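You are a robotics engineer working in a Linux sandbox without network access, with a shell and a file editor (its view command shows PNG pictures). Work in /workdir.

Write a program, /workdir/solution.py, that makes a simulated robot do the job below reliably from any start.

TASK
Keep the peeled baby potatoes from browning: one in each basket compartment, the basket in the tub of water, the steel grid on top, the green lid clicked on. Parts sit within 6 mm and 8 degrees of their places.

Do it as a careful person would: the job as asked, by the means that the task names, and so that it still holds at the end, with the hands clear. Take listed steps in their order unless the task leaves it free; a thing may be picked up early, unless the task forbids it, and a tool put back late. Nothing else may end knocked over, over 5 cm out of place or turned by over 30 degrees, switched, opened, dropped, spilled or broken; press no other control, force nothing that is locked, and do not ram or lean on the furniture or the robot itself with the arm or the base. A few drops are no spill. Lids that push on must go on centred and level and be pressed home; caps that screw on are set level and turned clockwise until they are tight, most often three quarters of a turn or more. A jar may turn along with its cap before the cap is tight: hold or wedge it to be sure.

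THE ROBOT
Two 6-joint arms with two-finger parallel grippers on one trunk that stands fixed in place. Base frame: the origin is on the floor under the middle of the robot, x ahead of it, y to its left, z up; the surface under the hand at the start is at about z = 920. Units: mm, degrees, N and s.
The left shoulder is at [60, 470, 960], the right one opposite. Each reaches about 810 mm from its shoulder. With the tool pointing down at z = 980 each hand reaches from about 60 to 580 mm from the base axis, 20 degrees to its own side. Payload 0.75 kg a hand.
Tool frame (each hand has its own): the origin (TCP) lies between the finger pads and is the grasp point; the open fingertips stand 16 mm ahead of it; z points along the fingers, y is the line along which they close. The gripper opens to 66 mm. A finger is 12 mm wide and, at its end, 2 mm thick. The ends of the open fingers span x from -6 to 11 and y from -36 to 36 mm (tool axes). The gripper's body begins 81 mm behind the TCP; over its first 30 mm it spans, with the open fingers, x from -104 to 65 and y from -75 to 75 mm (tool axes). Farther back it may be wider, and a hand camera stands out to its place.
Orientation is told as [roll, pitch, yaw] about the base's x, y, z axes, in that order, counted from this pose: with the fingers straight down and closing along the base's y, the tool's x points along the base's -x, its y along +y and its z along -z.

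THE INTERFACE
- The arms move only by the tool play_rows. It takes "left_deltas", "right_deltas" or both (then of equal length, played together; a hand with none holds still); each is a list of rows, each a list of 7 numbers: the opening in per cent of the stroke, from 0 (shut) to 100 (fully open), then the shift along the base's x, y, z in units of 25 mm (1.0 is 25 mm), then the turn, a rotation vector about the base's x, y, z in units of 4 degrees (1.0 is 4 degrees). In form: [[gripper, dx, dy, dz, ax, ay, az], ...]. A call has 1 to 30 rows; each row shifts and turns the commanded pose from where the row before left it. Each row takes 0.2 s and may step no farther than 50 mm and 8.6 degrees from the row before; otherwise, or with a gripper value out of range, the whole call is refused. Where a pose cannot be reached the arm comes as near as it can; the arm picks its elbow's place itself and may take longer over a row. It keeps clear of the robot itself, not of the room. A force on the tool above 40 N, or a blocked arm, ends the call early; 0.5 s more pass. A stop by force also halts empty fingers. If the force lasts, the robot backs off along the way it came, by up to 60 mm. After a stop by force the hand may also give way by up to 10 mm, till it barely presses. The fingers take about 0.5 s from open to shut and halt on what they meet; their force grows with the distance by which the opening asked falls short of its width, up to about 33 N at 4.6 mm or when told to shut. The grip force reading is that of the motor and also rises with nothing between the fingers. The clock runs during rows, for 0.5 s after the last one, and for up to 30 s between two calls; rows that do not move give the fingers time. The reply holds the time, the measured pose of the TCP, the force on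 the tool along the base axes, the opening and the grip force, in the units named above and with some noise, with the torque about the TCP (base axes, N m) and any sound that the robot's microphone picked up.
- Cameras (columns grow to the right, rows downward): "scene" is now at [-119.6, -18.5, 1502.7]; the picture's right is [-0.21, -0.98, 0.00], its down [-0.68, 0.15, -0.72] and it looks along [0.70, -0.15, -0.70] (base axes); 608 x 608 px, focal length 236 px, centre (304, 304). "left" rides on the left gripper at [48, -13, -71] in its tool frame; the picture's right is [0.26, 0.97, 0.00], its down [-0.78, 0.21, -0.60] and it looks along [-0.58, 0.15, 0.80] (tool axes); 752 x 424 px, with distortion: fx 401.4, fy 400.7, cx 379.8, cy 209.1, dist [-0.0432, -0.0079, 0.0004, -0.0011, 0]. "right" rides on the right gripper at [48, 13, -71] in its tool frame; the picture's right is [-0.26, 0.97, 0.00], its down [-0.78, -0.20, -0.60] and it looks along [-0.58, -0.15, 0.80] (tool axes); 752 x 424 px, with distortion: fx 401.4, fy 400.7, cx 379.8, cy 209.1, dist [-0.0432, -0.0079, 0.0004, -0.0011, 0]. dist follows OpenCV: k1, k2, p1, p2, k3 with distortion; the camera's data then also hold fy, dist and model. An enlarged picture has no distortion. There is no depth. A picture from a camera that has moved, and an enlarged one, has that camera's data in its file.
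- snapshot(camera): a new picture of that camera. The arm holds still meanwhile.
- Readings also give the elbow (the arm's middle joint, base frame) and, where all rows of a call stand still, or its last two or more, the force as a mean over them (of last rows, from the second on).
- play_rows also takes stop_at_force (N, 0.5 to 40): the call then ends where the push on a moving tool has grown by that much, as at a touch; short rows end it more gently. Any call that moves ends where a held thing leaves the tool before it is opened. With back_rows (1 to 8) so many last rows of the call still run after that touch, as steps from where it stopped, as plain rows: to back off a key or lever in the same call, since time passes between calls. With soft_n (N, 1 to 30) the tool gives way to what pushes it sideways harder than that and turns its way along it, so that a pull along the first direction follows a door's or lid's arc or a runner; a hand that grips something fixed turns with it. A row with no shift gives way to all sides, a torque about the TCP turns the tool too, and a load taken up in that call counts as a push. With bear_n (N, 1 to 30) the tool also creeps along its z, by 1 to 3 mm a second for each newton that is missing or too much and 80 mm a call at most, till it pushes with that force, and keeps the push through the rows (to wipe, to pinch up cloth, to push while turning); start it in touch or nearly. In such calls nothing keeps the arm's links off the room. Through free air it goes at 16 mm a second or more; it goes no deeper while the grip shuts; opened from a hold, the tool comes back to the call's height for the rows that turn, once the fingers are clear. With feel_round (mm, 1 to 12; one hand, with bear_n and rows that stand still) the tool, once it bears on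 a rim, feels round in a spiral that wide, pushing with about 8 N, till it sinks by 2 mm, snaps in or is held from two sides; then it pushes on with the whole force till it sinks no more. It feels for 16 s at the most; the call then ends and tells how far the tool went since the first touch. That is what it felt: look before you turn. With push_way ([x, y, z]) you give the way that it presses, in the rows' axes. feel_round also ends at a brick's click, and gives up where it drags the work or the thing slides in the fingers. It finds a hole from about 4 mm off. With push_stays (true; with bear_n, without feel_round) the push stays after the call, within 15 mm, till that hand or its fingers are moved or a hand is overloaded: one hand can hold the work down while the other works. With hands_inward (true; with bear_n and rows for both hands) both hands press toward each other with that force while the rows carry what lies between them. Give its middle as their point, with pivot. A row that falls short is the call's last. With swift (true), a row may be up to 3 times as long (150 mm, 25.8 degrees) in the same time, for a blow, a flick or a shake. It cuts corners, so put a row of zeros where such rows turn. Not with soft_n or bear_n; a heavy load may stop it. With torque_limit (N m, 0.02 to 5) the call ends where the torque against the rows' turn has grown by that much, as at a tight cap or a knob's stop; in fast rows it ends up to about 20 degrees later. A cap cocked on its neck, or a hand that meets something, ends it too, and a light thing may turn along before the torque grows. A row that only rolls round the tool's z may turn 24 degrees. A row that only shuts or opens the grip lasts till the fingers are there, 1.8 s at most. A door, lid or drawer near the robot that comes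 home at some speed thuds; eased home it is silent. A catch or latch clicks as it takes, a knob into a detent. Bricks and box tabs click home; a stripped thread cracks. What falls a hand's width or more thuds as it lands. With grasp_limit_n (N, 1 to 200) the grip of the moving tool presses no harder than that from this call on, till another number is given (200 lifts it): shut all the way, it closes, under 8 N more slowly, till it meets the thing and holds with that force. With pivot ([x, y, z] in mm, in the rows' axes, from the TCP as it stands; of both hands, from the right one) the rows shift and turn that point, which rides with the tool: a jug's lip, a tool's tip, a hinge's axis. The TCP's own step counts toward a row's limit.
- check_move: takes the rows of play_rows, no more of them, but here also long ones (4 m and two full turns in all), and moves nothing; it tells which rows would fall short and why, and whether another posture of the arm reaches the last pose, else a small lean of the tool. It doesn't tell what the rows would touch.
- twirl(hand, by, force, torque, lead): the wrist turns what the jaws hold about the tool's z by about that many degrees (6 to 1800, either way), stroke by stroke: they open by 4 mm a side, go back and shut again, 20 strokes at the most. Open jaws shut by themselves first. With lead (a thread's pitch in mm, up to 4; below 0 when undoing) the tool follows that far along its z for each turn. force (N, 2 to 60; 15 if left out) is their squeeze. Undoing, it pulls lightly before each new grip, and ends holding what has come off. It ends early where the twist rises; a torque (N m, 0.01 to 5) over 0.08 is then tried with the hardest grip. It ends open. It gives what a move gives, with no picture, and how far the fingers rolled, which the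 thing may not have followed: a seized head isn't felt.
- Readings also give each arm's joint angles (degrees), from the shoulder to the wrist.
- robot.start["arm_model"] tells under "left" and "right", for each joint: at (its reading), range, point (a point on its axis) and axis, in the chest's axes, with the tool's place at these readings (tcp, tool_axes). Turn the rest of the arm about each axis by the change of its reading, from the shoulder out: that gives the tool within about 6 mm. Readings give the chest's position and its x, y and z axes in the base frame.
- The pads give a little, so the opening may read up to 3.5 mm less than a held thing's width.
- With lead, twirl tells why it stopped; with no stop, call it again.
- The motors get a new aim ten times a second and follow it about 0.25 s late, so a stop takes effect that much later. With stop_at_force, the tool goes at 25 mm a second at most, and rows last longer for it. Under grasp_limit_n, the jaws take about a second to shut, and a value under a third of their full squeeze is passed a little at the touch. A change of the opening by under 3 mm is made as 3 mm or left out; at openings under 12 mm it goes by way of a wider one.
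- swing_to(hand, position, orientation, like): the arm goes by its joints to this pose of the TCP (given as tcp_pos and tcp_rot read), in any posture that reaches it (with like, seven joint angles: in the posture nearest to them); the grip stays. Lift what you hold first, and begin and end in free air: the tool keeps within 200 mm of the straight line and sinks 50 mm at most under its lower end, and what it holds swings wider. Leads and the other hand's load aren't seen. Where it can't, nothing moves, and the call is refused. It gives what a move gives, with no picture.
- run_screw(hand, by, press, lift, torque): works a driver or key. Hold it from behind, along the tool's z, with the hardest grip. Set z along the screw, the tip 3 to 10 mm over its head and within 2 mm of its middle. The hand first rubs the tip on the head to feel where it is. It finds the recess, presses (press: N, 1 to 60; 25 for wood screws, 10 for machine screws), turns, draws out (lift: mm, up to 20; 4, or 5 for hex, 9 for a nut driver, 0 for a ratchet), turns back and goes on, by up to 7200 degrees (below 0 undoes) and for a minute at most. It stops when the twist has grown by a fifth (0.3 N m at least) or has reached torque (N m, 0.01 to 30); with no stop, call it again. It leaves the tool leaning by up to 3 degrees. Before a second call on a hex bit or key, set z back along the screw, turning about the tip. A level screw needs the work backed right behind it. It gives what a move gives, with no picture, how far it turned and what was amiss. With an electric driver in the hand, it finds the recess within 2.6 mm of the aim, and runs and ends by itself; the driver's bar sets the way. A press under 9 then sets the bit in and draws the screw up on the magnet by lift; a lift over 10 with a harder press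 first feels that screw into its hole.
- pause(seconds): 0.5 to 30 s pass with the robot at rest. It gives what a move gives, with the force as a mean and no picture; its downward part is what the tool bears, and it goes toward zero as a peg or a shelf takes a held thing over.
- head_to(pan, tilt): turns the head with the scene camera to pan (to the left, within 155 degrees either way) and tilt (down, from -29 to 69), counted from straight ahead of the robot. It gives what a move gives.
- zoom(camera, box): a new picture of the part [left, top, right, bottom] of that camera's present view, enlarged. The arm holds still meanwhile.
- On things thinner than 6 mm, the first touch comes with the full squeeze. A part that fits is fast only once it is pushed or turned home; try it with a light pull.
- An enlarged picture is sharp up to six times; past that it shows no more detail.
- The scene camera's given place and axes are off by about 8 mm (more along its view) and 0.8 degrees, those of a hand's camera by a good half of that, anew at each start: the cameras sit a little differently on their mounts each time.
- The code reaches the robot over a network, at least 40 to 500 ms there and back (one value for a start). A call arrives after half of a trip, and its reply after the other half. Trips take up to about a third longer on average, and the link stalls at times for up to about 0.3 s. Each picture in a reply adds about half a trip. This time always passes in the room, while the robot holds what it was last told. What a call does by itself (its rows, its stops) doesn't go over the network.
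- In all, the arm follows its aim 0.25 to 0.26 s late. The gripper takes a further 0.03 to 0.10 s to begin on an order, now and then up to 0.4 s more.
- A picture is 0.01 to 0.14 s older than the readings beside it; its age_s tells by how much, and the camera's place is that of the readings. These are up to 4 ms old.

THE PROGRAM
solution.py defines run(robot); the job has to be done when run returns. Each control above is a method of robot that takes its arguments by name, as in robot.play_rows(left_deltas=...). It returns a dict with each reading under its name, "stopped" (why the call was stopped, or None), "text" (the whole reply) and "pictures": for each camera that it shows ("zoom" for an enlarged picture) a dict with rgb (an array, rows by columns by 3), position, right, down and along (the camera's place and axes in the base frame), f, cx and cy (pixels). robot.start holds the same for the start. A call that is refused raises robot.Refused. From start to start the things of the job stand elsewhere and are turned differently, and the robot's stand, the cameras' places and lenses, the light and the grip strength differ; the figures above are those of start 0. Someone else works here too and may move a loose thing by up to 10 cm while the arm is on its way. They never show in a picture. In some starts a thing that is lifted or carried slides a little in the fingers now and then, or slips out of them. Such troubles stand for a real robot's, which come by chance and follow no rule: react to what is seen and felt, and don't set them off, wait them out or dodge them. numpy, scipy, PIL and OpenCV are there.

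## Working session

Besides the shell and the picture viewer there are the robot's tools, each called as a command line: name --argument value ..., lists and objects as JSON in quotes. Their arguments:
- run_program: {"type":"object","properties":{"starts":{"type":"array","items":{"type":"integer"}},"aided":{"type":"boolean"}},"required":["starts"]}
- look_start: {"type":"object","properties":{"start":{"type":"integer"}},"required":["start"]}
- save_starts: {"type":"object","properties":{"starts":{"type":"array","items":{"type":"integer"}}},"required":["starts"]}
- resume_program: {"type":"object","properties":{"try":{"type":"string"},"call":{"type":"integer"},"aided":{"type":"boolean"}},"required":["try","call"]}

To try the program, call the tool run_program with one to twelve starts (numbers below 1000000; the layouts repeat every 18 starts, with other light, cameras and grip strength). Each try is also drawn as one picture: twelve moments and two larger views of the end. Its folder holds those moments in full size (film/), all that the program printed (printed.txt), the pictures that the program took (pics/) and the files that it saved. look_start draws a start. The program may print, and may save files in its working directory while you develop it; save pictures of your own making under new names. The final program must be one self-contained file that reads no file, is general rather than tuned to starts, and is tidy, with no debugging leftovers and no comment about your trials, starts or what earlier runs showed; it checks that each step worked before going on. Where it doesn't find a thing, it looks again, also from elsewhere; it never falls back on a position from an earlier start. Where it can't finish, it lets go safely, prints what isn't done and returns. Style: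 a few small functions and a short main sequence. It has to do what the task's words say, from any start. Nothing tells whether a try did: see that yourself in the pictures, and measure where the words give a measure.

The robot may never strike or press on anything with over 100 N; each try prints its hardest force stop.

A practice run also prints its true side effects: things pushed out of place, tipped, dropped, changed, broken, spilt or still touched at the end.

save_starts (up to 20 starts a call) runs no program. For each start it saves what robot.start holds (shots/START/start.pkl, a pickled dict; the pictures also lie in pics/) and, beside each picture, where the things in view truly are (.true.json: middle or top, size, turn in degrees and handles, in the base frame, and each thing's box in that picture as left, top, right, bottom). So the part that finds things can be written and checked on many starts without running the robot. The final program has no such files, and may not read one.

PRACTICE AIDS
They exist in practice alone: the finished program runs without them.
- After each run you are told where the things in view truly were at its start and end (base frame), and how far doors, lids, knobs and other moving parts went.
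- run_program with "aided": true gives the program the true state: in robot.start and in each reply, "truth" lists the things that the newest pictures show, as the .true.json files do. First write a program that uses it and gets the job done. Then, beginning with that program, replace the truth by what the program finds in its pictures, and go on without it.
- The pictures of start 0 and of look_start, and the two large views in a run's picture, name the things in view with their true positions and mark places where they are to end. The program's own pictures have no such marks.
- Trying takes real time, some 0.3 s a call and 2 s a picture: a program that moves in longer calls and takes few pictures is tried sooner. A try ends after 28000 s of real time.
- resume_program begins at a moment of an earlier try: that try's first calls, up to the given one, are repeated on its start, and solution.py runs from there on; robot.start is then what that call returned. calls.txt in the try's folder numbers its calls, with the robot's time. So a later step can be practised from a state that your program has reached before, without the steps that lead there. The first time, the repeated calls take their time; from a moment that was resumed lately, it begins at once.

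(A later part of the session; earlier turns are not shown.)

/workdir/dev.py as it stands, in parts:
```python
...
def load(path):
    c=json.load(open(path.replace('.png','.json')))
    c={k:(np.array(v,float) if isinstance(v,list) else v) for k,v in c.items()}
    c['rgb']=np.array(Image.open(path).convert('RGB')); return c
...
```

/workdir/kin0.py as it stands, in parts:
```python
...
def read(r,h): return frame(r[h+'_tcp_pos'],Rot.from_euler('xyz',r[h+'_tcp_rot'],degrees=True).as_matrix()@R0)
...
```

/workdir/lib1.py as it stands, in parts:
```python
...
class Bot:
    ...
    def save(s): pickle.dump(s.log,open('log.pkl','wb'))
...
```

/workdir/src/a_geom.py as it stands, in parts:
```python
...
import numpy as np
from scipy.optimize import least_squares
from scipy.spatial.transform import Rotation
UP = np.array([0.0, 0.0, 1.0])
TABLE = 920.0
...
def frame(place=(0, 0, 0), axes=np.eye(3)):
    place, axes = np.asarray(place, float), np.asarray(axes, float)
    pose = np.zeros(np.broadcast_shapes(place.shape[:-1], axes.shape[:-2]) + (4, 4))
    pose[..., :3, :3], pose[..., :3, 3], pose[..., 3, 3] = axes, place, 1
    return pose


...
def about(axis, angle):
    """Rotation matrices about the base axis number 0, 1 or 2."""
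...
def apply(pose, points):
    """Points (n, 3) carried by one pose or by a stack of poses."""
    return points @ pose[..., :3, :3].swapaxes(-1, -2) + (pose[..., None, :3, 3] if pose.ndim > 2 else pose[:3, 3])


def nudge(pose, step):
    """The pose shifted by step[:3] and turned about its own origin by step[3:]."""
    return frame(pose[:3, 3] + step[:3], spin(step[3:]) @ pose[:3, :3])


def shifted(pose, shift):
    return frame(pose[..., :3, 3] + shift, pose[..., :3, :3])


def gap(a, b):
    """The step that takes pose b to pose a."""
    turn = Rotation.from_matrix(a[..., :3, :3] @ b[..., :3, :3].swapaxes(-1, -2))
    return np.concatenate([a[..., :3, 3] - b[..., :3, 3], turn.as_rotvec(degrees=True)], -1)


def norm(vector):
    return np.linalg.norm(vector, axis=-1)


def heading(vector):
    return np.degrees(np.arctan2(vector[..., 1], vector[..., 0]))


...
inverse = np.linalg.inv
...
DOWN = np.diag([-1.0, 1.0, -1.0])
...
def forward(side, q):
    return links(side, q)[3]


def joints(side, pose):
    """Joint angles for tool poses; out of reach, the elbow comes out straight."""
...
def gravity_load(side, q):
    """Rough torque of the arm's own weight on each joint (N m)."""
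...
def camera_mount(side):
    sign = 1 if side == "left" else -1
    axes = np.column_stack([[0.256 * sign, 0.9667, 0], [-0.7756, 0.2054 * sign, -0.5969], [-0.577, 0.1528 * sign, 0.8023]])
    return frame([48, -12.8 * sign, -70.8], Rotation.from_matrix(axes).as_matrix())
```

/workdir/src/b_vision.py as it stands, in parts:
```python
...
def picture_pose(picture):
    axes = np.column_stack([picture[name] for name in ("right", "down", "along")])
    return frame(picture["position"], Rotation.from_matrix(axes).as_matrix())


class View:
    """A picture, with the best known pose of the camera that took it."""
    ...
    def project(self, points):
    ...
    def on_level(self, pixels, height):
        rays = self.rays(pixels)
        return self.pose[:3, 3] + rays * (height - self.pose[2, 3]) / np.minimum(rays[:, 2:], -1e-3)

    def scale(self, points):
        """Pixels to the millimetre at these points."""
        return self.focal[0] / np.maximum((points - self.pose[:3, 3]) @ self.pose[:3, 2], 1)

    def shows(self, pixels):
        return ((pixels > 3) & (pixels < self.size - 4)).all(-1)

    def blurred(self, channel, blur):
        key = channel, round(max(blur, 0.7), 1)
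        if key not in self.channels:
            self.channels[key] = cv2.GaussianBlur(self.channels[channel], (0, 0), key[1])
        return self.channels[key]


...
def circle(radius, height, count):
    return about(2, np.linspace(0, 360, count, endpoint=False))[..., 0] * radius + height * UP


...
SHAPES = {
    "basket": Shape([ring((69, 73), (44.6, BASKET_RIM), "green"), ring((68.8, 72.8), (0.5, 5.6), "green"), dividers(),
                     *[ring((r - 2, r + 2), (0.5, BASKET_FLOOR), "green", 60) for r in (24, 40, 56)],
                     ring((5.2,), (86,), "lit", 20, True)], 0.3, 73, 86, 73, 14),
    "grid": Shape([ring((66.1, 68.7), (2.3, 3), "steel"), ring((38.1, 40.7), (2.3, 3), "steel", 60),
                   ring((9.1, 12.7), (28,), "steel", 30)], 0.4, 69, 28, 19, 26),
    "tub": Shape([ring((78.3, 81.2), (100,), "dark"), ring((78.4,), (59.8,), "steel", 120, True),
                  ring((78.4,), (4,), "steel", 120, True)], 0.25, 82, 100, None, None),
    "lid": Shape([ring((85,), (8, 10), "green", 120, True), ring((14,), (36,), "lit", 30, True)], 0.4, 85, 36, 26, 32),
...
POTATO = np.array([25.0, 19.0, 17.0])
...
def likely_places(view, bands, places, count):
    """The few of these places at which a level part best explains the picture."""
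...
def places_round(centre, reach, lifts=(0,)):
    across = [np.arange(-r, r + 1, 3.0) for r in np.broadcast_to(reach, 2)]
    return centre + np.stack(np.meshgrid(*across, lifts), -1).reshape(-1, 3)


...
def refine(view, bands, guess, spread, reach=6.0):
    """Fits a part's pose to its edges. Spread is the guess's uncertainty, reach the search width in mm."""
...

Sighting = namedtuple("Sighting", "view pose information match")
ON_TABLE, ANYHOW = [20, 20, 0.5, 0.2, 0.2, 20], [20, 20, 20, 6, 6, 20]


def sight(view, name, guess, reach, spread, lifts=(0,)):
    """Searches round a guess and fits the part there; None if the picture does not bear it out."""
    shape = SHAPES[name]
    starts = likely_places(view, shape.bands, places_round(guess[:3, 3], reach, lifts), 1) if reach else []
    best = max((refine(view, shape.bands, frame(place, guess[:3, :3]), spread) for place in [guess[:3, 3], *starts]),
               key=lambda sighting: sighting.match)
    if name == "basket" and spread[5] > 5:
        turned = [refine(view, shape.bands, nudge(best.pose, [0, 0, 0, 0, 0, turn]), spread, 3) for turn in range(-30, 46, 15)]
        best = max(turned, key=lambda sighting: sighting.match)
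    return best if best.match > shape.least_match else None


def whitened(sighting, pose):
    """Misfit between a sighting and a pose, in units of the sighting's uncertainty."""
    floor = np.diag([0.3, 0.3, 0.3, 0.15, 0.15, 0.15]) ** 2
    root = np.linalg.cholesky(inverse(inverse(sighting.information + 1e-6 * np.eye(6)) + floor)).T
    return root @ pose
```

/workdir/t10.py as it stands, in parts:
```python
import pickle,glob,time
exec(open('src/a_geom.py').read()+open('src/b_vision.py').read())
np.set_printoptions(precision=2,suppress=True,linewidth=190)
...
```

```bash
cd /workdir; python3 - <<'EOF'
s=open('src/b_vision.py').read()
s=s[:s.index('Sighting = namedtuple')]
s=s.replace("0.3, 73, 86, 73, 14)","0.17, 73, 86, 73, 14)").replace("0.4, 69, 28, 19, 26)","0.3, 69, 28, 19, 26)").replace("0.25, 82, 100, None, None)","0.2, 82, 100, None, None)")
s+='''Sighting = namedtuple("Sighting", "view pose information match")
ON_TABLE, ANYHOW = [20, 20, 0.5, 0.2, 0.2, 5], [20, 20, 20, 6, 6, 5]


def sight(view, name, guess, spread, reach=0, lifts=(0,)):
    """Fits a part at a guess and within reach of it; None if the picture does not bear it out."""
    shape = SHAPES[name]
    spread = [*spread[:5], spread[5] if name == "basket" else 1e-3]
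    starts = likely_places(view, shape.bands, places_round(guess[:3, 3], reach, lifts), 1) if reach else []
    best = max((refine(view, shape.bands, frame(place, guess[:3, :3]), spread) for place in [guess[:3, 3], *starts]),
               key=lambda sighting: sighting.match)
    return best if best.match > shape.least_match else None


def any_turn(sighting):
    """The basket's sighting, with the turn of its dividers found afresh."""
    turned = (nudge(sighting.pose, [0, 0, 0, 0, 0, turn]) for turn in range(-40, 50, 10))
    return max((refine(sighting.view, SHAPES["basket"].bands, pose, ANYHOW, 3) for pose in turned), key=lambda s: s.match)


def scatter(name, sighting):
    """Covariance of a sighted pose."""
    floor = np.array([0.4, 0.4, 0.4, 0.15, 0.15, 0.4 if name == "basket" else 1e3])
    information = sighting.information if name == "basket" else np.pad(sighting.information[:5, :5], (0, 1))
    return 4 * inverse(information + 1e-5 * np.eye(6)) + np.diag(floor ** 2)


def whitener(covariance):
    return np.linalg.cholesky(inverse(covariance)).T


# ---------------------------------------------------------------- finding potatoes

Potato = namedtuple("Potato", "pose outlines")


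def potato_mask(view):
    yellow = ((view.blurred("yellow", 1) > 14) & (view.blurred("lit", 1) > 45)).astype(np.uint8)
    yellow = cv2.morphologyEx(yellow, cv2.MORPH_OPEN, np.ones((3, 3)))
    glare = (view.channels["lit"] > 124) & (cv2.dilate(yellow, np.ones((15, 15))) > 0)
    return binary_fill_holes(yellow | glare).astype(np.uint8)


def outline_misfit(pose, outline):
    eye, rays = outline
    eye, rays = apply(inverse(pose), eye) / POTATO, rays @ pose[:3, :3] / POTATO
    return (norm(np.cross(eye, rays)) / norm(rays) - 1) * POTATO[1]


def fit_potato(place, outlines, height_spread=3.0):
    """The lying potato whose outline fits the rays seen from one or more places."""
    def misfit(x):
        pose = frame(x[:3], about(2, x[3]))
        return np.concatenate([outline_misfit(pose, o) for o in outlines] + [np.full(9, (x[2] - place[2]) / height_spread / 3)])

    best = min((least_squares(misfit, [*place, turn], loss="cauchy", max_nfev=25) for turn in (0, 60, 120)), key=lambda r: r.cost)
    return Potato(frame(best.x[:3], about(2, best.x[3])), outlines)


def find_potatoes(view, wanted, height=TABLE + 21):
    """Potato-sized, potato-shaped blobs at places for which wanted(place) holds."""
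    mask = potato_mask(view)
    depth = cv2.distanceTransform(mask, cv2.DIST_L2, 5)
    contours = cv2.findContours(mask, cv2.RETR_EXTERNAL, cv2.CHAIN_APPROX_NONE)[0]
    border = np.concatenate([c[:, 0] for c in contours] + [np.zeros((1, 2))])
    border = border[view.shows(border)]
    found = []
    while depth.max() > 4:
        radius, pixel = float(depth.max()), np.array(np.unravel_index(depth.argmax(), depth.shape)[::-1])
        cv2.circle(depth, tuple(map(int, pixel)), int(1.6 * radius), 0, -1)
        place = view.on_level(pixel, height)[0]
        near = border[norm(border - pixel) < 1.9 * radius]
        if not (wanted(place) and 12 < radius / view.scale(place) < 27 and len(near) > 3 * radius):
            continue
        outline = view.pose[:3, 3], view.rays(near[np.linspace(0, len(near) - 1, 48).astype(int)])
        potato = fit_potato(place, [outline])
        if np.mean(abs(outline_misfit(potato.pose, outline)) < 2.5) > 0.6:
            found.append(potato)
    return found
'''
open('src/b_vision.py','w').write(s)
s=open('src/a_geom.py').read()
s=s.replace("from scipy.optimize","from scipy.ndimage import binary_fill_holes\nfrom scipy.optimize")
open('src/a_geom.py','w').write(s)
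EOF
cat > t11.py <<'EOF'
import pickle,glob,time
exec(open('src/a_geom.py').read()+open('src/b_vision.py').read())
np.set_printoptions(precision=1,suppress=True,linewidth=190)
SPREAD=np.r_[[2.5]*6,1e-3,.15,.3,1,1,1,[5]*3,[.5]*3,12,12]
def true(side,told,e):
    q=joints(side,told); return shifted(forward(side,q+e[:6]+e[6:12]*gravity_load(side,q)),np.r_[e[18:],0])
OUT={}
for f in sorted(glob.glob('runs/006_*/log.pkl')):
    L=pickle.load(open(f,'rb')); st=L[0][1]
    T={t['name'].split()[-1]:t for tag,r in L[:6] for t in r.get('truth',[]) if 'centre' in t}
    Z={tag:View(r['pictures']['zoom'],picture_pose(r['pictures']['zoom'])) for tag,r in L if tag in('basket','grid','tub','lid','wide','board')}
    S={n:sight(Z[n],n,frame(np.r_[T[n]['centre'][:2],920]),ANYHOW,30,(-15,0,15)) for n in SHAPES}
    S['basket']=any_turn(S['basket']); eye=Z['tub'].pose[:3,3]
    corr=lambda x:nudge(frame(eye),np.r_[0,0,x,0])@frame(-eye)
    def mis(x):
        out=[x/[10,1,1]]
        for n,s in S.items():
            p=corr(x)@s.pose; out.append(whitener(scatter(n,s)[2:5,2:5])@[p[2,3]-TABLE,*np.degrees([-p[1,2],p[0,2]])])
        return np.concatenate(out)
    r=least_squares(mis,np.zeros(3),loss='soft_l1'); C=corr(r.x)
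    for v in Z.values(): v.pose=C@v.told
    P={n:sight(Z[n],n,frame((C@s.pose)[:3,3]*[1,1,0]+TABLE*UP,about(2,heading(s.pose[:,0]))),ON_TABLE).pose for n,s in S.items()}
    A=np.array([P[n][:2,3] for n in P]); B=np.array([T[n]['centre'][:2] for n in P])
    rr=least_squares(lambda x:((A@about(2,x[2])[:2,:2].T+x[:2])-B).ravel(),np.zeros(3)); W=frame(np.r_[rr.x[:2],0],about(2,rr.x[2]))
    print(f[9:-8],'level',r.x,round(r.cost,1),'world',rr.x,'res',rr.fun)
    cams={}
    for side,tag in (('left','L'),('right','R')):
        told0=frame(st[side+'_tcp_pos'],Rotation.from_euler('xyz',st[side+'_tcp_rot'],degrees=True).as_matrix()@DOWN)
        M=inverse(told0)@picture_pose(st['pictures'][side]); e=np.zeros(20); obs=[]
        cam=lambda told,e:true(side,told@inverse(M),e)@nudge(M,e[12:18])
        def res(e): return np.concatenate([w@gap(s.view.pose@inverse(cam(s.view.told,e))@P[n],s.pose) for n,s,w in obs]+[e/SPREAD])
        txt=''
        for t,r in L:
            if t!=tag: continue
            p=r['pictures'][side]; v=View(p,cam(picture_pose(p),e)); txt+=' |'
            for n in P:
                if not v.shows(v.project(P[n][:3,3]+20*UP)) or norm(P[n][:3,3]-v.pose[:3,3])>420: continue
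                s=sight(v,n,P[n],ANYHOW,60,(-20,0,20))
                if s: obs.append((n,s,whitener(scatter(n,s)))); txt+=f' {n[0]}{s.match:.2f}/{norm(gap(s.pose,P[n])[:3]):.0f}'
            R=least_squares(res,e,loss='cauchy',f_scale=3,x_scale=SPREAD); e=R.x
        sd=np.sqrt(np.diag(inverse(R.jac.T@R.jac)))
        print('  ',side,gap(M,camera_mount(side))[:3],txt,'\n      chi',np.array([norm(x) for x in R.fun[:-20].reshape(-1,6)]),'mount',e[12:15],sd[12:15])
        cams[side]=[View(r['pictures'][side],cam(picture_pose(r['pictures'][side]),e)) for t,r in L if t==tag]
    pots=[t for tag,r in L[:12] for t in r.get('truth',[]) if t['name']=='baby potato']; pots={tuple(t['centre']):t for t in pots}
    OUT[f]=(Z,cams,W,list(pots.values()))
pickle.dump({f:([dict(v.__dict__,channels={k:c for k,c in v.channels.items() if k in('yellow','lit')}) for v in [Z['wide'],Z['board'],c['left'][-1],c['left'][-2]]],W,p) for f,(Z,c,W,p) in OUT.items()},open('tmp/pot.pkl','wb'))
EOF
time python3 t11.py
```

```text
start12 level [10.3  0.2  0.9] 1.1 world [ 6.1  8.8 -0.2] res [-0.  -0.2  0.2  0.  -0.3  0.   0.1  0.1]
   left [-0.6  0.5 -0. ]  | b0.50/10 | b0.50/5 | b0.48/2 | b0.69/1 g0.95/1 | b0.70/1 g0.93/0 | b0.18/1 
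      chi [0.9 0.7 0.5 0.9 0.6 0.8 0.4 0.6] mount [ 5.6 -0.9  3.8] [0.6 0.8 1.6]
   right [ 1.   0.3 -1.4]  | l0.89/5 | l0.90/9 | l0.86/2 | l0.55/1 | g0.61/10 t0.57/7 | t0.57/1 
      chi [1.  1.5 0.8 1.4 1.1 1.3 2.2] mount [1.2 5.5 1.1] [0.8 1.  2.2]
start15 level [0.5 0.1 0.5] 0.6 world [-7.1 -0.2  0.3] res [ 0.2  0.2 -0.1  0.  -0.2  0.1  0.1 -0.3]
   left [ 0.7  0.1 -0. ]  | b0.48/5 | b0.48/4 g0.35/5 | b0.49/3 | b0.66/1 g0.85/1 | b0.68/1 g0.85/1 | b0.20/2 g0.79/3 
      chi [1.6 1.3 1.3 1.2 1.  1.1 1.2 0.9 1.3 1.3] mount [-2.4 -2.6 -0.8] [0.6 0.8 1.3]
   right [-0.2 -0.6 -0.9]  | l0.86/10 | l0.90/5 | l0.85/2 | t0.21/2 l0.57/1 | g0.63/5 t0.59/3 | t0.57/1 
      chi [0.9 1.  1.  2.8 1.4 1.9 1.2 2. ] mount [-4.2 -0.1  3.4] [0.8 0.9 1.8]
start17 level [ 0.8 -0.3 -0.8] 0.5 world [ 2.2 -3.9  0.3] res [-0.   0.1  0.4  0.2 -0.5 -0.3  0.1 -0. ]
   left [ 0.5  0.9 -0.1]  | b0.50/9 | b0.48/5 | b0.47/1 | b0.66/1 g0.89/1 | b0.74/2 g0.90/2 | g0.73/1 
      chi [1.  1.1 0.7 0.7 0.7 0.6 0.4 0.4] mount [ 1.3 -0.8 -0.4] [0.6 0.8 1.4]
   right [ 0.3 -0.3 -1. ]  | l0.83/16 | l0.87/3 | l0.76/2 | l0.59/1 | t0.52/3 | t0.61/1 l0.44/2 
      chi [1.2 0.7 0.7 0.6 0.9 1.  0.5] mount [ 2.5 -0.9 -7.4] [0.8 1.  2.2]
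start23 level [-6.1 -0.2  0.9] 1.0 world [ 7.9  1.4 -0.2] res [-0.1  0.2  0.4  0.1 -0.3  0.1 -0.  -0.4]
   left [ 0.8 -0.4  0.1]  | b0.47/4 | b0.47/5 | b0.50/2 | b0.67/1 g0.84/1 | b0.74/1 g0.84/1 | 
      chi [0.8 0.6 0.6 0.8 0.8 0.8 0.7] mount [ 1.6 -0.5  0.1] [0.6 0.8 1.6]
   right [-0.6 -0.5 -1. ]  | l0.85/18 | l0.74/9 | l0.82/3 | t0.24/6 l0.51/2 | g0.72/2 t0.61/2 | t0.60/1 
      chi [0.8 0.5 0.6 3.9 0.9 1.5 1.2 1.1] mount [ 4.4 -1.1 -2.6] [0.7 1.1 2. ]
start26 level [-1.2 -0.1 -0.1] 0.6 world [ 7.4 -1.4  0.2] res [ 0.4 -0.2 -0.2  0.  -0.6 -0.1  0.4  0.3]
   left [0.8 0.5 0.2]  | b0.48/16 | b0.54/6 g0.31/7 | b0.52/2 | b0.64/2 g0.89/2 | b0.66/1 g0.86/1 | 
      chi [0.8 0.7 0.7 1.3 0.9 0.5 1.1 0.6] mount [-1.  -2.8  5.6] [0.6 0.8 1.5]
   right [ 0.2 -0.5 -0.9]  | l0.86/12 | l0.89/9 | l0.87/0 | t0.23/5 l0.51/4 | g0.73/6 t0.60/5 | t0.55/1 
      chi [1.3 1.3 1.3 4.1 1.4 1.8 1.2 2.8] mount [-0.7  5.2  5.9] [0.7 1.  1.9]
start29 level [ 4.5  0.  -0.1] 0.8 world [ 5.   2.7 -1.2] res [ 0.2  0.1 -0.2  0.2 -0.1  0.2  0.1 -0.4]
   left [ 0.5  0.5 -0.1]  | b0.49/19 | b0.54/5 g0.30/5 | b0.49/1 | b0.69/1 g0.81/1 | b0.79/1 g0.83/0 | b0.22/2 g0.90/1 
      chi [0.8 0.7 0.5 0.7 0.9 1.  0.8 0.8 0.8 0.4] mount [2.8 1.8 0. ] [0.6 0.7 1.3]
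   right [ 0.1 -0.8 -1.1]  | l0.89/15 | l0.88/13 | l0.87/1 | t0.21/5 l0.65/2 | t0.58/1 | t0.53/1 
      chi [0.6 0.7 0.4 3.4 1.  0.7 1.1] mount [ 7.6  1.3 -4.5] [0.9 1.  1.8]
start38 level [-2.5 -0.1  0.1] 1.0 world [-5.5  0.3 -0.7] res [ 0.3  0.5 -0.2 -0.3 -0.4 -0.   0.3 -0.1]
   left [-0.4  0.4 -0. ]  | b0.52/26 | b0.52/5 g0.38/5 | b0.52/1 | b0.67/1 g0.87/2 | b0.75/2 g0.88/2 | 
      chi [1.3 0.9 1.2 1.4 1.2 1.6 1.6 1. ] mount [-2.5 -1.3 -1.9] [0.7 0.8 1.6]
   right [ 1.2  0.1 -1.3]  | l0.87/10 | l0.89/6 | l0.82/2 | t0.23/5 l0.66/1 | g0.72/6 t0.54/5 | t0.60/2 
      chi [0.9 1.5 1.2 3.8 0.9 1.  1.5 1.8] mount [-2.9 -0.1  8.2] [0.7 0.9 1.8]
start4 level [ 1.8 -0.1 -0.1] 0.8 world [-2.4  2.5  0.1] res [ 0.5  0.6 -0.7 -0.6  0.1 -0.2  0.2  0.2]
   left [ 0.4 -0.  -0.2]  | b0.50/13 | b0.50/6 | b0.51/2 | b0.65/1 g0.89/2 | b0.67/1 g0.84/1 | 
      chi [0.6 0.7 0.7 1.  1.6 1.2 1.3] mount [-2.3  1.4  3.8] [0.6 0.8 1.6]
   right [-0.5 -0.5 -1. ]  | l0.85/8 | l0.84/3 | l0.79/1 | t0.24/5 l0.49/1 | g0.68/1 t0.54/2 | t0.55/1 
      chi [1.3 1.1 0.7 4.  1.2 0.9 1.2 1.4] mount [-0.   1.4 -0.3] [0.7 1.  2. ]
start45 level [ 2.9  0.4 -0.3] 0.6 world [-12.4  -5.2  -0.5] res [ 0.1  0.5 -0.1  0.5 -0.  -0.3 -0.  -0.6]
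   left [-0.5  0.2 -0. ]  | b0.52/15 | b0.57/5 | b0.51/2 | b0.68/1 g0.87/1 | b0.73/1 g0.85/0 | b0.23/2 
      chi [0.8 1.  0.9 0.6 0.9 0.5 0.6 1. ] mount [ 2.1 -1.  -0.5] [0.6 0.8 1.5]
   right [ 0.5  0.6 -1.2]  | l0.79/33 | l0.87/10 | l0.76/2 | l0.71/7 | g0.65/3 t0.48/3 | t0.50/1 
      chi [1.7 1.4 0.5 1.  1.9 1.6 2.3] mount [-4.2 -6.2  3. ] [0.8 1.1 2.2]
start50 level [ 4.  -0.3  0. ] 0.7 world [ 5.8  1.8 -0.3] res [ 0.1  0.5  0.1  0.2 -0.3 -0.5  0.1 -0.2]
   left [ 0.  -0.5  0.2]  | b0.47/9 | b0.42/3 | b0.48/2 | b0.65/1 g0.80/0 | b0.72/1 g0.83/1 | 
      chi [1.3 0.8 0.7 1.2 0.8 0.8 0.7] mount [ 0.5 -0.6 -4.3] [0.7 0.8 1.8]
   right [-0.4  0.3 -1.2]  | l0.84/13 | l0.79/6 | l0.74/1 | t0.29/2 l0.51/1 | g0.76/2 t0.60/1 | t0.63/1 
      chi [1.3 0.9 0.7 2.1 1.2 1.8 1.  1.7] mount [ 0.6 -5.5  0.4] [0.7 1.  1.9]
start67 level [12.  -0.3  0.4] 0.9 world [-0.   7.4  0.3] res [-0.3 -0.4  0.5 -0.1 -0.2  0.   0.   0.5]
   left [ 0.1 -0.6 -0.3]  | b0.50/24 | b0.56/7 g0.51/8 | b0.54/2 | b0.67/2 g0.93/2 | b0.76/1 g0.92/1 | b0.23/1 
      chi [0.5 0.8 0.5 0.7 0.5 0.4 0.9 0.4 0.5] mount [-3.7  4.8  8.1] [0.5 0.7 1.4]
   right [-0.5  0.1 -0.5]  | l0.86/18 | l0.86/10 | l0.82/1 | t0.23/4 l0.52/4 | g0.72/5 t0.54/3 | t0.53/1 
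      chi [0.9 0.9 0.6 3.1 2.  1.6 0.9 1.6] mount [-2.1  5.4  5.8] [0.7 0.9 1.8]
real	1m6.995s
user	1m5.732s
sys	0m2.468s
```

```bash
cd /workdir; cat > t12.py <<'EOF'
import pickle,glob,time
exec(open('src/a_geom.py').read()+open('src/b_vision.py').read())
np.set_printoptions(precision=1,suppress=True,linewidth=190)
D=pickle.load(open('tmp/pot.pkl','rb'))
def mk(d):
    v=View.__new__(View); v.__dict__.update(d); return v
E=[]
for f,(vs,W,pots) in D.items():
    vs=[mk(d) for d in vs]; t0=time.time()
    F=[find_potatoes(v,lambda p:200<p[0]<750 and abs(p[1])<700) for v in vs]
    print(f[9:-8],len(pots),[len(x) for x in F],round(time.time()-t0,1))
    C=np.array([p['centre'] for p in pots])
    for k,fs in enumerate(F):
        for p in fs:
            q=W@p.pose; j=norm(C-q[:3,3]).argmin()
            if norm(C[j]-q[:3,3])>15: print('    false',k,q[:3,3])
    for t in pots:
        c=apply(inverse(W),np.array(t['centre'],float)); s=f'   {t["centre"]} {t.get("yaw")} tilt {t.get("tilt")}'
        g=[min(fs,key=lambda p:norm(p.pose[:3,3]-c),default=None) for fs in F]; g=[p if p and norm(p.pose[:3,3]-c)<15 else None for p in g]
        if g[1] and g[2]: g.append(fit_potato(g[1].pose[:3,3],g[1].outlines+g[2].outlines))
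        else: g.append(None)
        for p in (g[0],g[1],g[2],g[4]): s+=' | '+(f'{p.pose[:3,3]-c} {(heading((W@p.pose)[:,0])-t.get("yaw",0)+90)%180-90:.0f}' if p else '-')
        print(s)
EOF
python3 t12.py
```

```text
start12 4 [4, 4, 4, 1] 0.3
   [377.0, 270.0, 939.0] -54.0 tilt 49 | [-5.9 -3.4  5.6] 3 | [-7.1 -4.9  9.2] 12 | [ 0.2  2.3 -4.2] -1 | [ 1.1 -0.1 -1.4] 2
   [369.0, 201.0, 936.0] 104.0 tilt 22 | [-7.8 -1.2  8.5] 9 | [-7.  -1.1  8.5] 8 | [1.6 0.1 4.7] -2 | [0.1 2.  0.9] -0
   [426.0, 143.0, 945.0] 179.0 tilt 3 | [ 3.1  2.7 -3.9] 7 | [ 0.4  1.7 -2.2] 3 | [-0.9  0.1  2.3] 2 | [-1.3  1.1 -0.3] 2
   [437.0, 43.0, 945.0] 91.0 tilt 3 | [ 3.1  0.3 -1.3] -6 | [ 3.1  1.  -2. ] -6 | [-1.2  1.8 -0.8] -3 | [-0.8  1.2  1.8] -2
start15 4 [3, 2, 3, 2] 0.3
   [343.0, 264.0, 945.0] 0.0 tilt 3 | [ 1.9 -1.8 -0.9] 7 | [ 5.9  0.5 -4.2] 6 | [ 1.1 -1.5  0.2] 9 | [ 1.4 -1.9  0.7] 6
   [321.0, 168.0, 945.0] 7.0 tilt 3 | - | - | [ 3.2 -1.  -0.9] 12 | -
   [277.0, 82.0, 940.0] -138.0 tilt 37 | [-0.4 -1.7  0.9] 5 | - | [-1.1  0.9 -6.3] 4 | -
   [345.0, -12.0, 945.0] -107.0 tilt 3 | [-1.2  0.5 -0.4] 9 | [-0.2 -0.4 -1. ] 6 | - | -
start17 4 [3, 3, 4, 1] 0.3
    false 2 [474.7 690.5 942.4]
   [314.0, 331.0, 945.0] -1.0 tilt 3 | [ 6.3  1.6 -3.5] 1 | [ 4.7  0.9 -2.8] 2 | [ 0.4  3.7 -2.3] 2 | [ 1.6 -1.3  1.3] 2
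   [320.0, 257.0, 945.0] 12.0 tilt 3 | [ 6.5  1.9 -3.9] -3 | [ 7.2  2.1 -5. ] 7 | [ 0.1  2.7 -3.2] 4 | [ 1.7 -0.7  0.8] 4
   [282.0, 151.0, 938.0] -35.0 tilt 23 | [-4.  -4.1  5.4] 20 | [-5.5 -3.7  7.4] 11 | [ 0.5 -0.6  0.9] -7 | [ 0.  -1.2 -0.8] 5
   [515.0, -47.0, 936.0] 111.0 tilt 22 | - | - | - | -
start23 4 [3, 3, 3, 1] 0.4
   [362.0, 247.0, 945.0] 0.0 tilt 3 | [ 1.1  0.4 -2.2] 4 | [ 3.2  0.3 -1.7] -1 | [ 1.9 -0.5 -0.9] 8 | [ 2.  -0.5 -0.3] 3
   [349.0, 353.0, 945.0] -29.0 tilt 3 | [ 5.  -0.5 -3.7] 41 | [ 8.7  0.7 -5.9] 43 | [ 1.3 -0.5 -0.2] 10 | [ 1.4 -1.  -0.1] 9
   [332.0, 27.0, 936.0] -88.0 tilt 22 | [ 1.3  0.  -1.7] -1 | - | - | -
   [358.0, 140.0, 945.0] -19.0 tilt 3 | - | [ 4.8 -1.1 -4.4] 12 | [ 0.3 -0.3 -1.4] 2 | [ 1.2 -0.8 -0.6] 1
start26 4 [5, 4, 4, 1] 0.3
    false 0 [309.6 269.6 965.9]
    false 0 [ 743.4 -601.1  942.1]
   [318.0, 340.0, 945.0] -4.0 tilt 3 | [-0.9 -3.2  3.2] -4 | [-1.5 -3.4  3.6] -2 | [-0.1  3.2 -3.7] 8 | [ 1.1 -1.4  0.3] -0
   [325.0, 281.0, 945.0] -13.0 tilt 3 | - | [-5.  -5.   7.8] 1 | [ 1.1 -1.8  1.6] 5 | [ 0.6 -1.7  1.5] 3
   [323.0, 190.0, 945.0] -178.0 tilt 3 | [-6.8 -1.8  5.4] 2 | [-3.9 -0.4  2.4] 1 | [-2.4  2.9 -5.6] 6 | [-1.4  0.7 -0.8] 3
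   [281.0, 122.0, 939.0] -105.0 tilt 32 | [-5.7 -2.3  8.1] 5 | [-6.5 -2.6  8.8] -1 | [-2.8  0.2 -0.8] 13 | [-1.2 -0.7  2.2] 8
start29 4 [4, 4, 4, 1] 0.3
    false 0 [313.8 148.5 988. ]
    false 0 [ 313.8   68.2 1002.7]
    false 0 [348.3   1.9 981.2]
    false 1 [312.4 -82.  973.6]
    false 1 [346.7  74.3 966.9]
   [354.0, 164.0, 945.0] -156.0 tilt 3 | - | [-7.7 -3.2  6.2] 6 | [-1.   2.3 -3.5] -2 | [-1.4 -0.2 -0.7] -0
   [365.0, 77.0, 945.0] 42.0 tilt 3 | - | - | [1.3 0.8 1.3] 1 | -
   [382.0, 2.0, 945.0] 78.0 tilt 3 | - | [-0.4  0.6  1.5] -4 | [0.6 1.3 0.4] 2 | [0.4 1.1 0.8] 1
   [335.0, -85.0, 945.0] -28.0 tilt 3 | [-2.5 -0.4  0.3] -31 | - | [-0.6 -0.3 -4. ] 6 | -
start38 4 [4, 4, 3, 2] 0.3
    false 0 [358.6 283.1 960.1]
    false 0 [306.2 220.7 956.4]
    false 0 [353.2 137.7 962.5]
   [372.0, 292.0, 945.0] -6.0 tilt 3 | - | [-0.7 -1.5  1.5] -5 | [ 1.3 -1.6  1.8] 2 | [ 0.8 -0.7  0.5] -2
   [321.0, 228.0, 936.0] 50.0 tilt 23 | - | [-7.9 -3.9 11.3] -2 | [0.3 2.9 0.8] -13 | [0.4 1.4 2.1] -11
   [372.0, 142.0, 945.0] 180.0 tilt 3 | - | [-6.1 -0.5  3.9] 2 | [-0.4  3.1 -3.3] 8 | [-0.7  2.  -1.8] 6
   [347.0, 45.0, 945.0] 113.0 tilt 3 | [-1.4  2.2  2.5] 10 | [ 1.7  1.9 -1.5] -3 | - | -
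start4 4 [4, 2, 3, 1] 0.4
   [368.0, 330.0, 939.0] -90.0 tilt 30 | [-0.6 -2.2  3.6] 6 | [-5.  -3.7  6.7] 7 | [ 0.4  1.4 -0.2] 2 | [0.8 0.2 0.9] 5
   [413.0, 250.0, 945.0] 8.0 tilt 3 | [ 0.4 -1.3  1.3] 1 | - | [ 1.9 -1.   1.4] 6 | -
   [416.0, 174.0, 945.0] -179.0 tilt 3 | [-2.8 -0.4  0.2] 4 | [ 3.3  0.9 -4.5] 14 | [-0.6  0.8  0.4] 5 | [-0.5  0.3 -1. ] 12
   [541.0, -183.0, 936.0] -39.0 tilt 22 | [-6.6  0.2  6.9] -6 | - | - | -
start45 4 [4, 4, 4, 2] 0.4
    false 0 [307.1 184.5 993.2]
    false 0 [295.1 122.1 978.8]
    false 1 [311.7 275.7 971.7]
   [332.0, 291.0, 941.0] -14.0 tilt 39 | [ 0.4 -1.7  5.5] 9 | - | [ 2.1  4.3 -1.8] 55 | -
   [347.0, 202.0, 945.0] -146.0 tilt 3 | - | [-9.5 -4.2  9.6] 5 | [-0.3  0.8 -1.9] 5 | [-0.4  0.2 -1.1] 6
   [323.0, 133.0, 938.0] -27.0 tilt 20 | - | [-6.1 -4.2 10.3] 11 | [ 0.6  0.4 -3.8] 10 | [ 2.3 -1.2  0.3] 10
   [366.0, 50.0, 945.0] -53.0 tilt 3 | [-2.8 -0.3  2. ] -1 | [-0.9 -1.7  0.5] 2 | [ 0.4 -0.3  2. ] 2 | [ 0.  -0.6 -0.7] 2
start50 4 [4, 3, 3, 1] 0.2
   [445.0, 364.0, 945.0] 82.0 tilt 3 | [ 3.6  2.3 -3.2] 5 | - | [ 1.9  7.3 -4.7] 3 | -
   [440.0, 249.0, 945.0] -176.0 tilt 3 | [ 2.3  2.1 -3.9] 11 | [ 4.4  2.  -4.6] 15 | [ 0.5  2.2 -3.4] 9 | [ 0.9  0.7 -1.3] 10
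   [422.0, 192.0, 945.0] 180.0 tilt 3 | [ 3.   2.9 -6. ] 7 | [ 2.9  1.3 -4.2] 12 | [ 0.8  2.1 -4.8] 4 | [ 1.2  1.1 -2.7] 7
   [428.0, 85.0, 945.0] -72.0 tilt 3 | [ 4.9 -1.5 -5.4] -1 | [-0.8 -1.5  0.1] 3 | - | -
start67 4 [4, 4, 4, 1] 0.2
   [357.0, 310.0, 945.0] -5.0 tilt 3 | [ 1.2 -0.9  0.4] -1 | [ 1.6 -0.9  0.1] -3 | [ 1.6 -2.9  1.4] 5 | [ 1.5 -1.1  0. ] -0
   [358.0, 236.0, 945.0] 8.0 tilt 3 | [-0.3 -0.9  2. ] 5 | [-1.1 -1.1  2.8] -0 | [ 1.9 -4.5  4.6] 5 | [ 1.  -0.4  0.3] 2
   [360.0, 160.0, 945.0] -179.0 tilt 3 | [-2.5  0.5  0.2] 3 | [-3.2  0.4  0.7] 1 | [-0.5 -0.9  1.6] 4 | [-1.1  0.8 -1.6] 2
   [360.0, 88.0, 945.0] -11.0 tilt 3 | [ 1.4 -0.6 -0.5] 2 | [-1.3 -0.8  2.7] 1 | [ 1.5 -0.8  1.6] 4 | [ 1.  -0.5  0.4] 2
```

```bash
cd /workdir; cat > t13.py <<'EOF'
import pickle,glob,time
from PIL import Image
exec(open('src/a_geom.py').read()+open('src/b_vision.py').read())
M=Image.new('RGB',(1216,6*260))
for k,s in enumerate((15,4,45,50,29,23)):
    L=pickle.load(open(f'runs/006_start{s}/log.pkl','rb'))
    p=[r['pictures']['zoom'] for t,r in L if t=='board'][0]; v=View(p,picture_pose(p)); m=potato_mask(v)
    M.paste(Image.fromarray(p['rgb'][170:430]),(0,260*k)); M.paste(Image.fromarray((p['rgb']*(0.3+0.7*m[...,None])).astype(np.uint8)[170:430]),(608,260*k))
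M.save('tmp/a.png')
EOF
python3 t13.py
```

```text
(no output)
```

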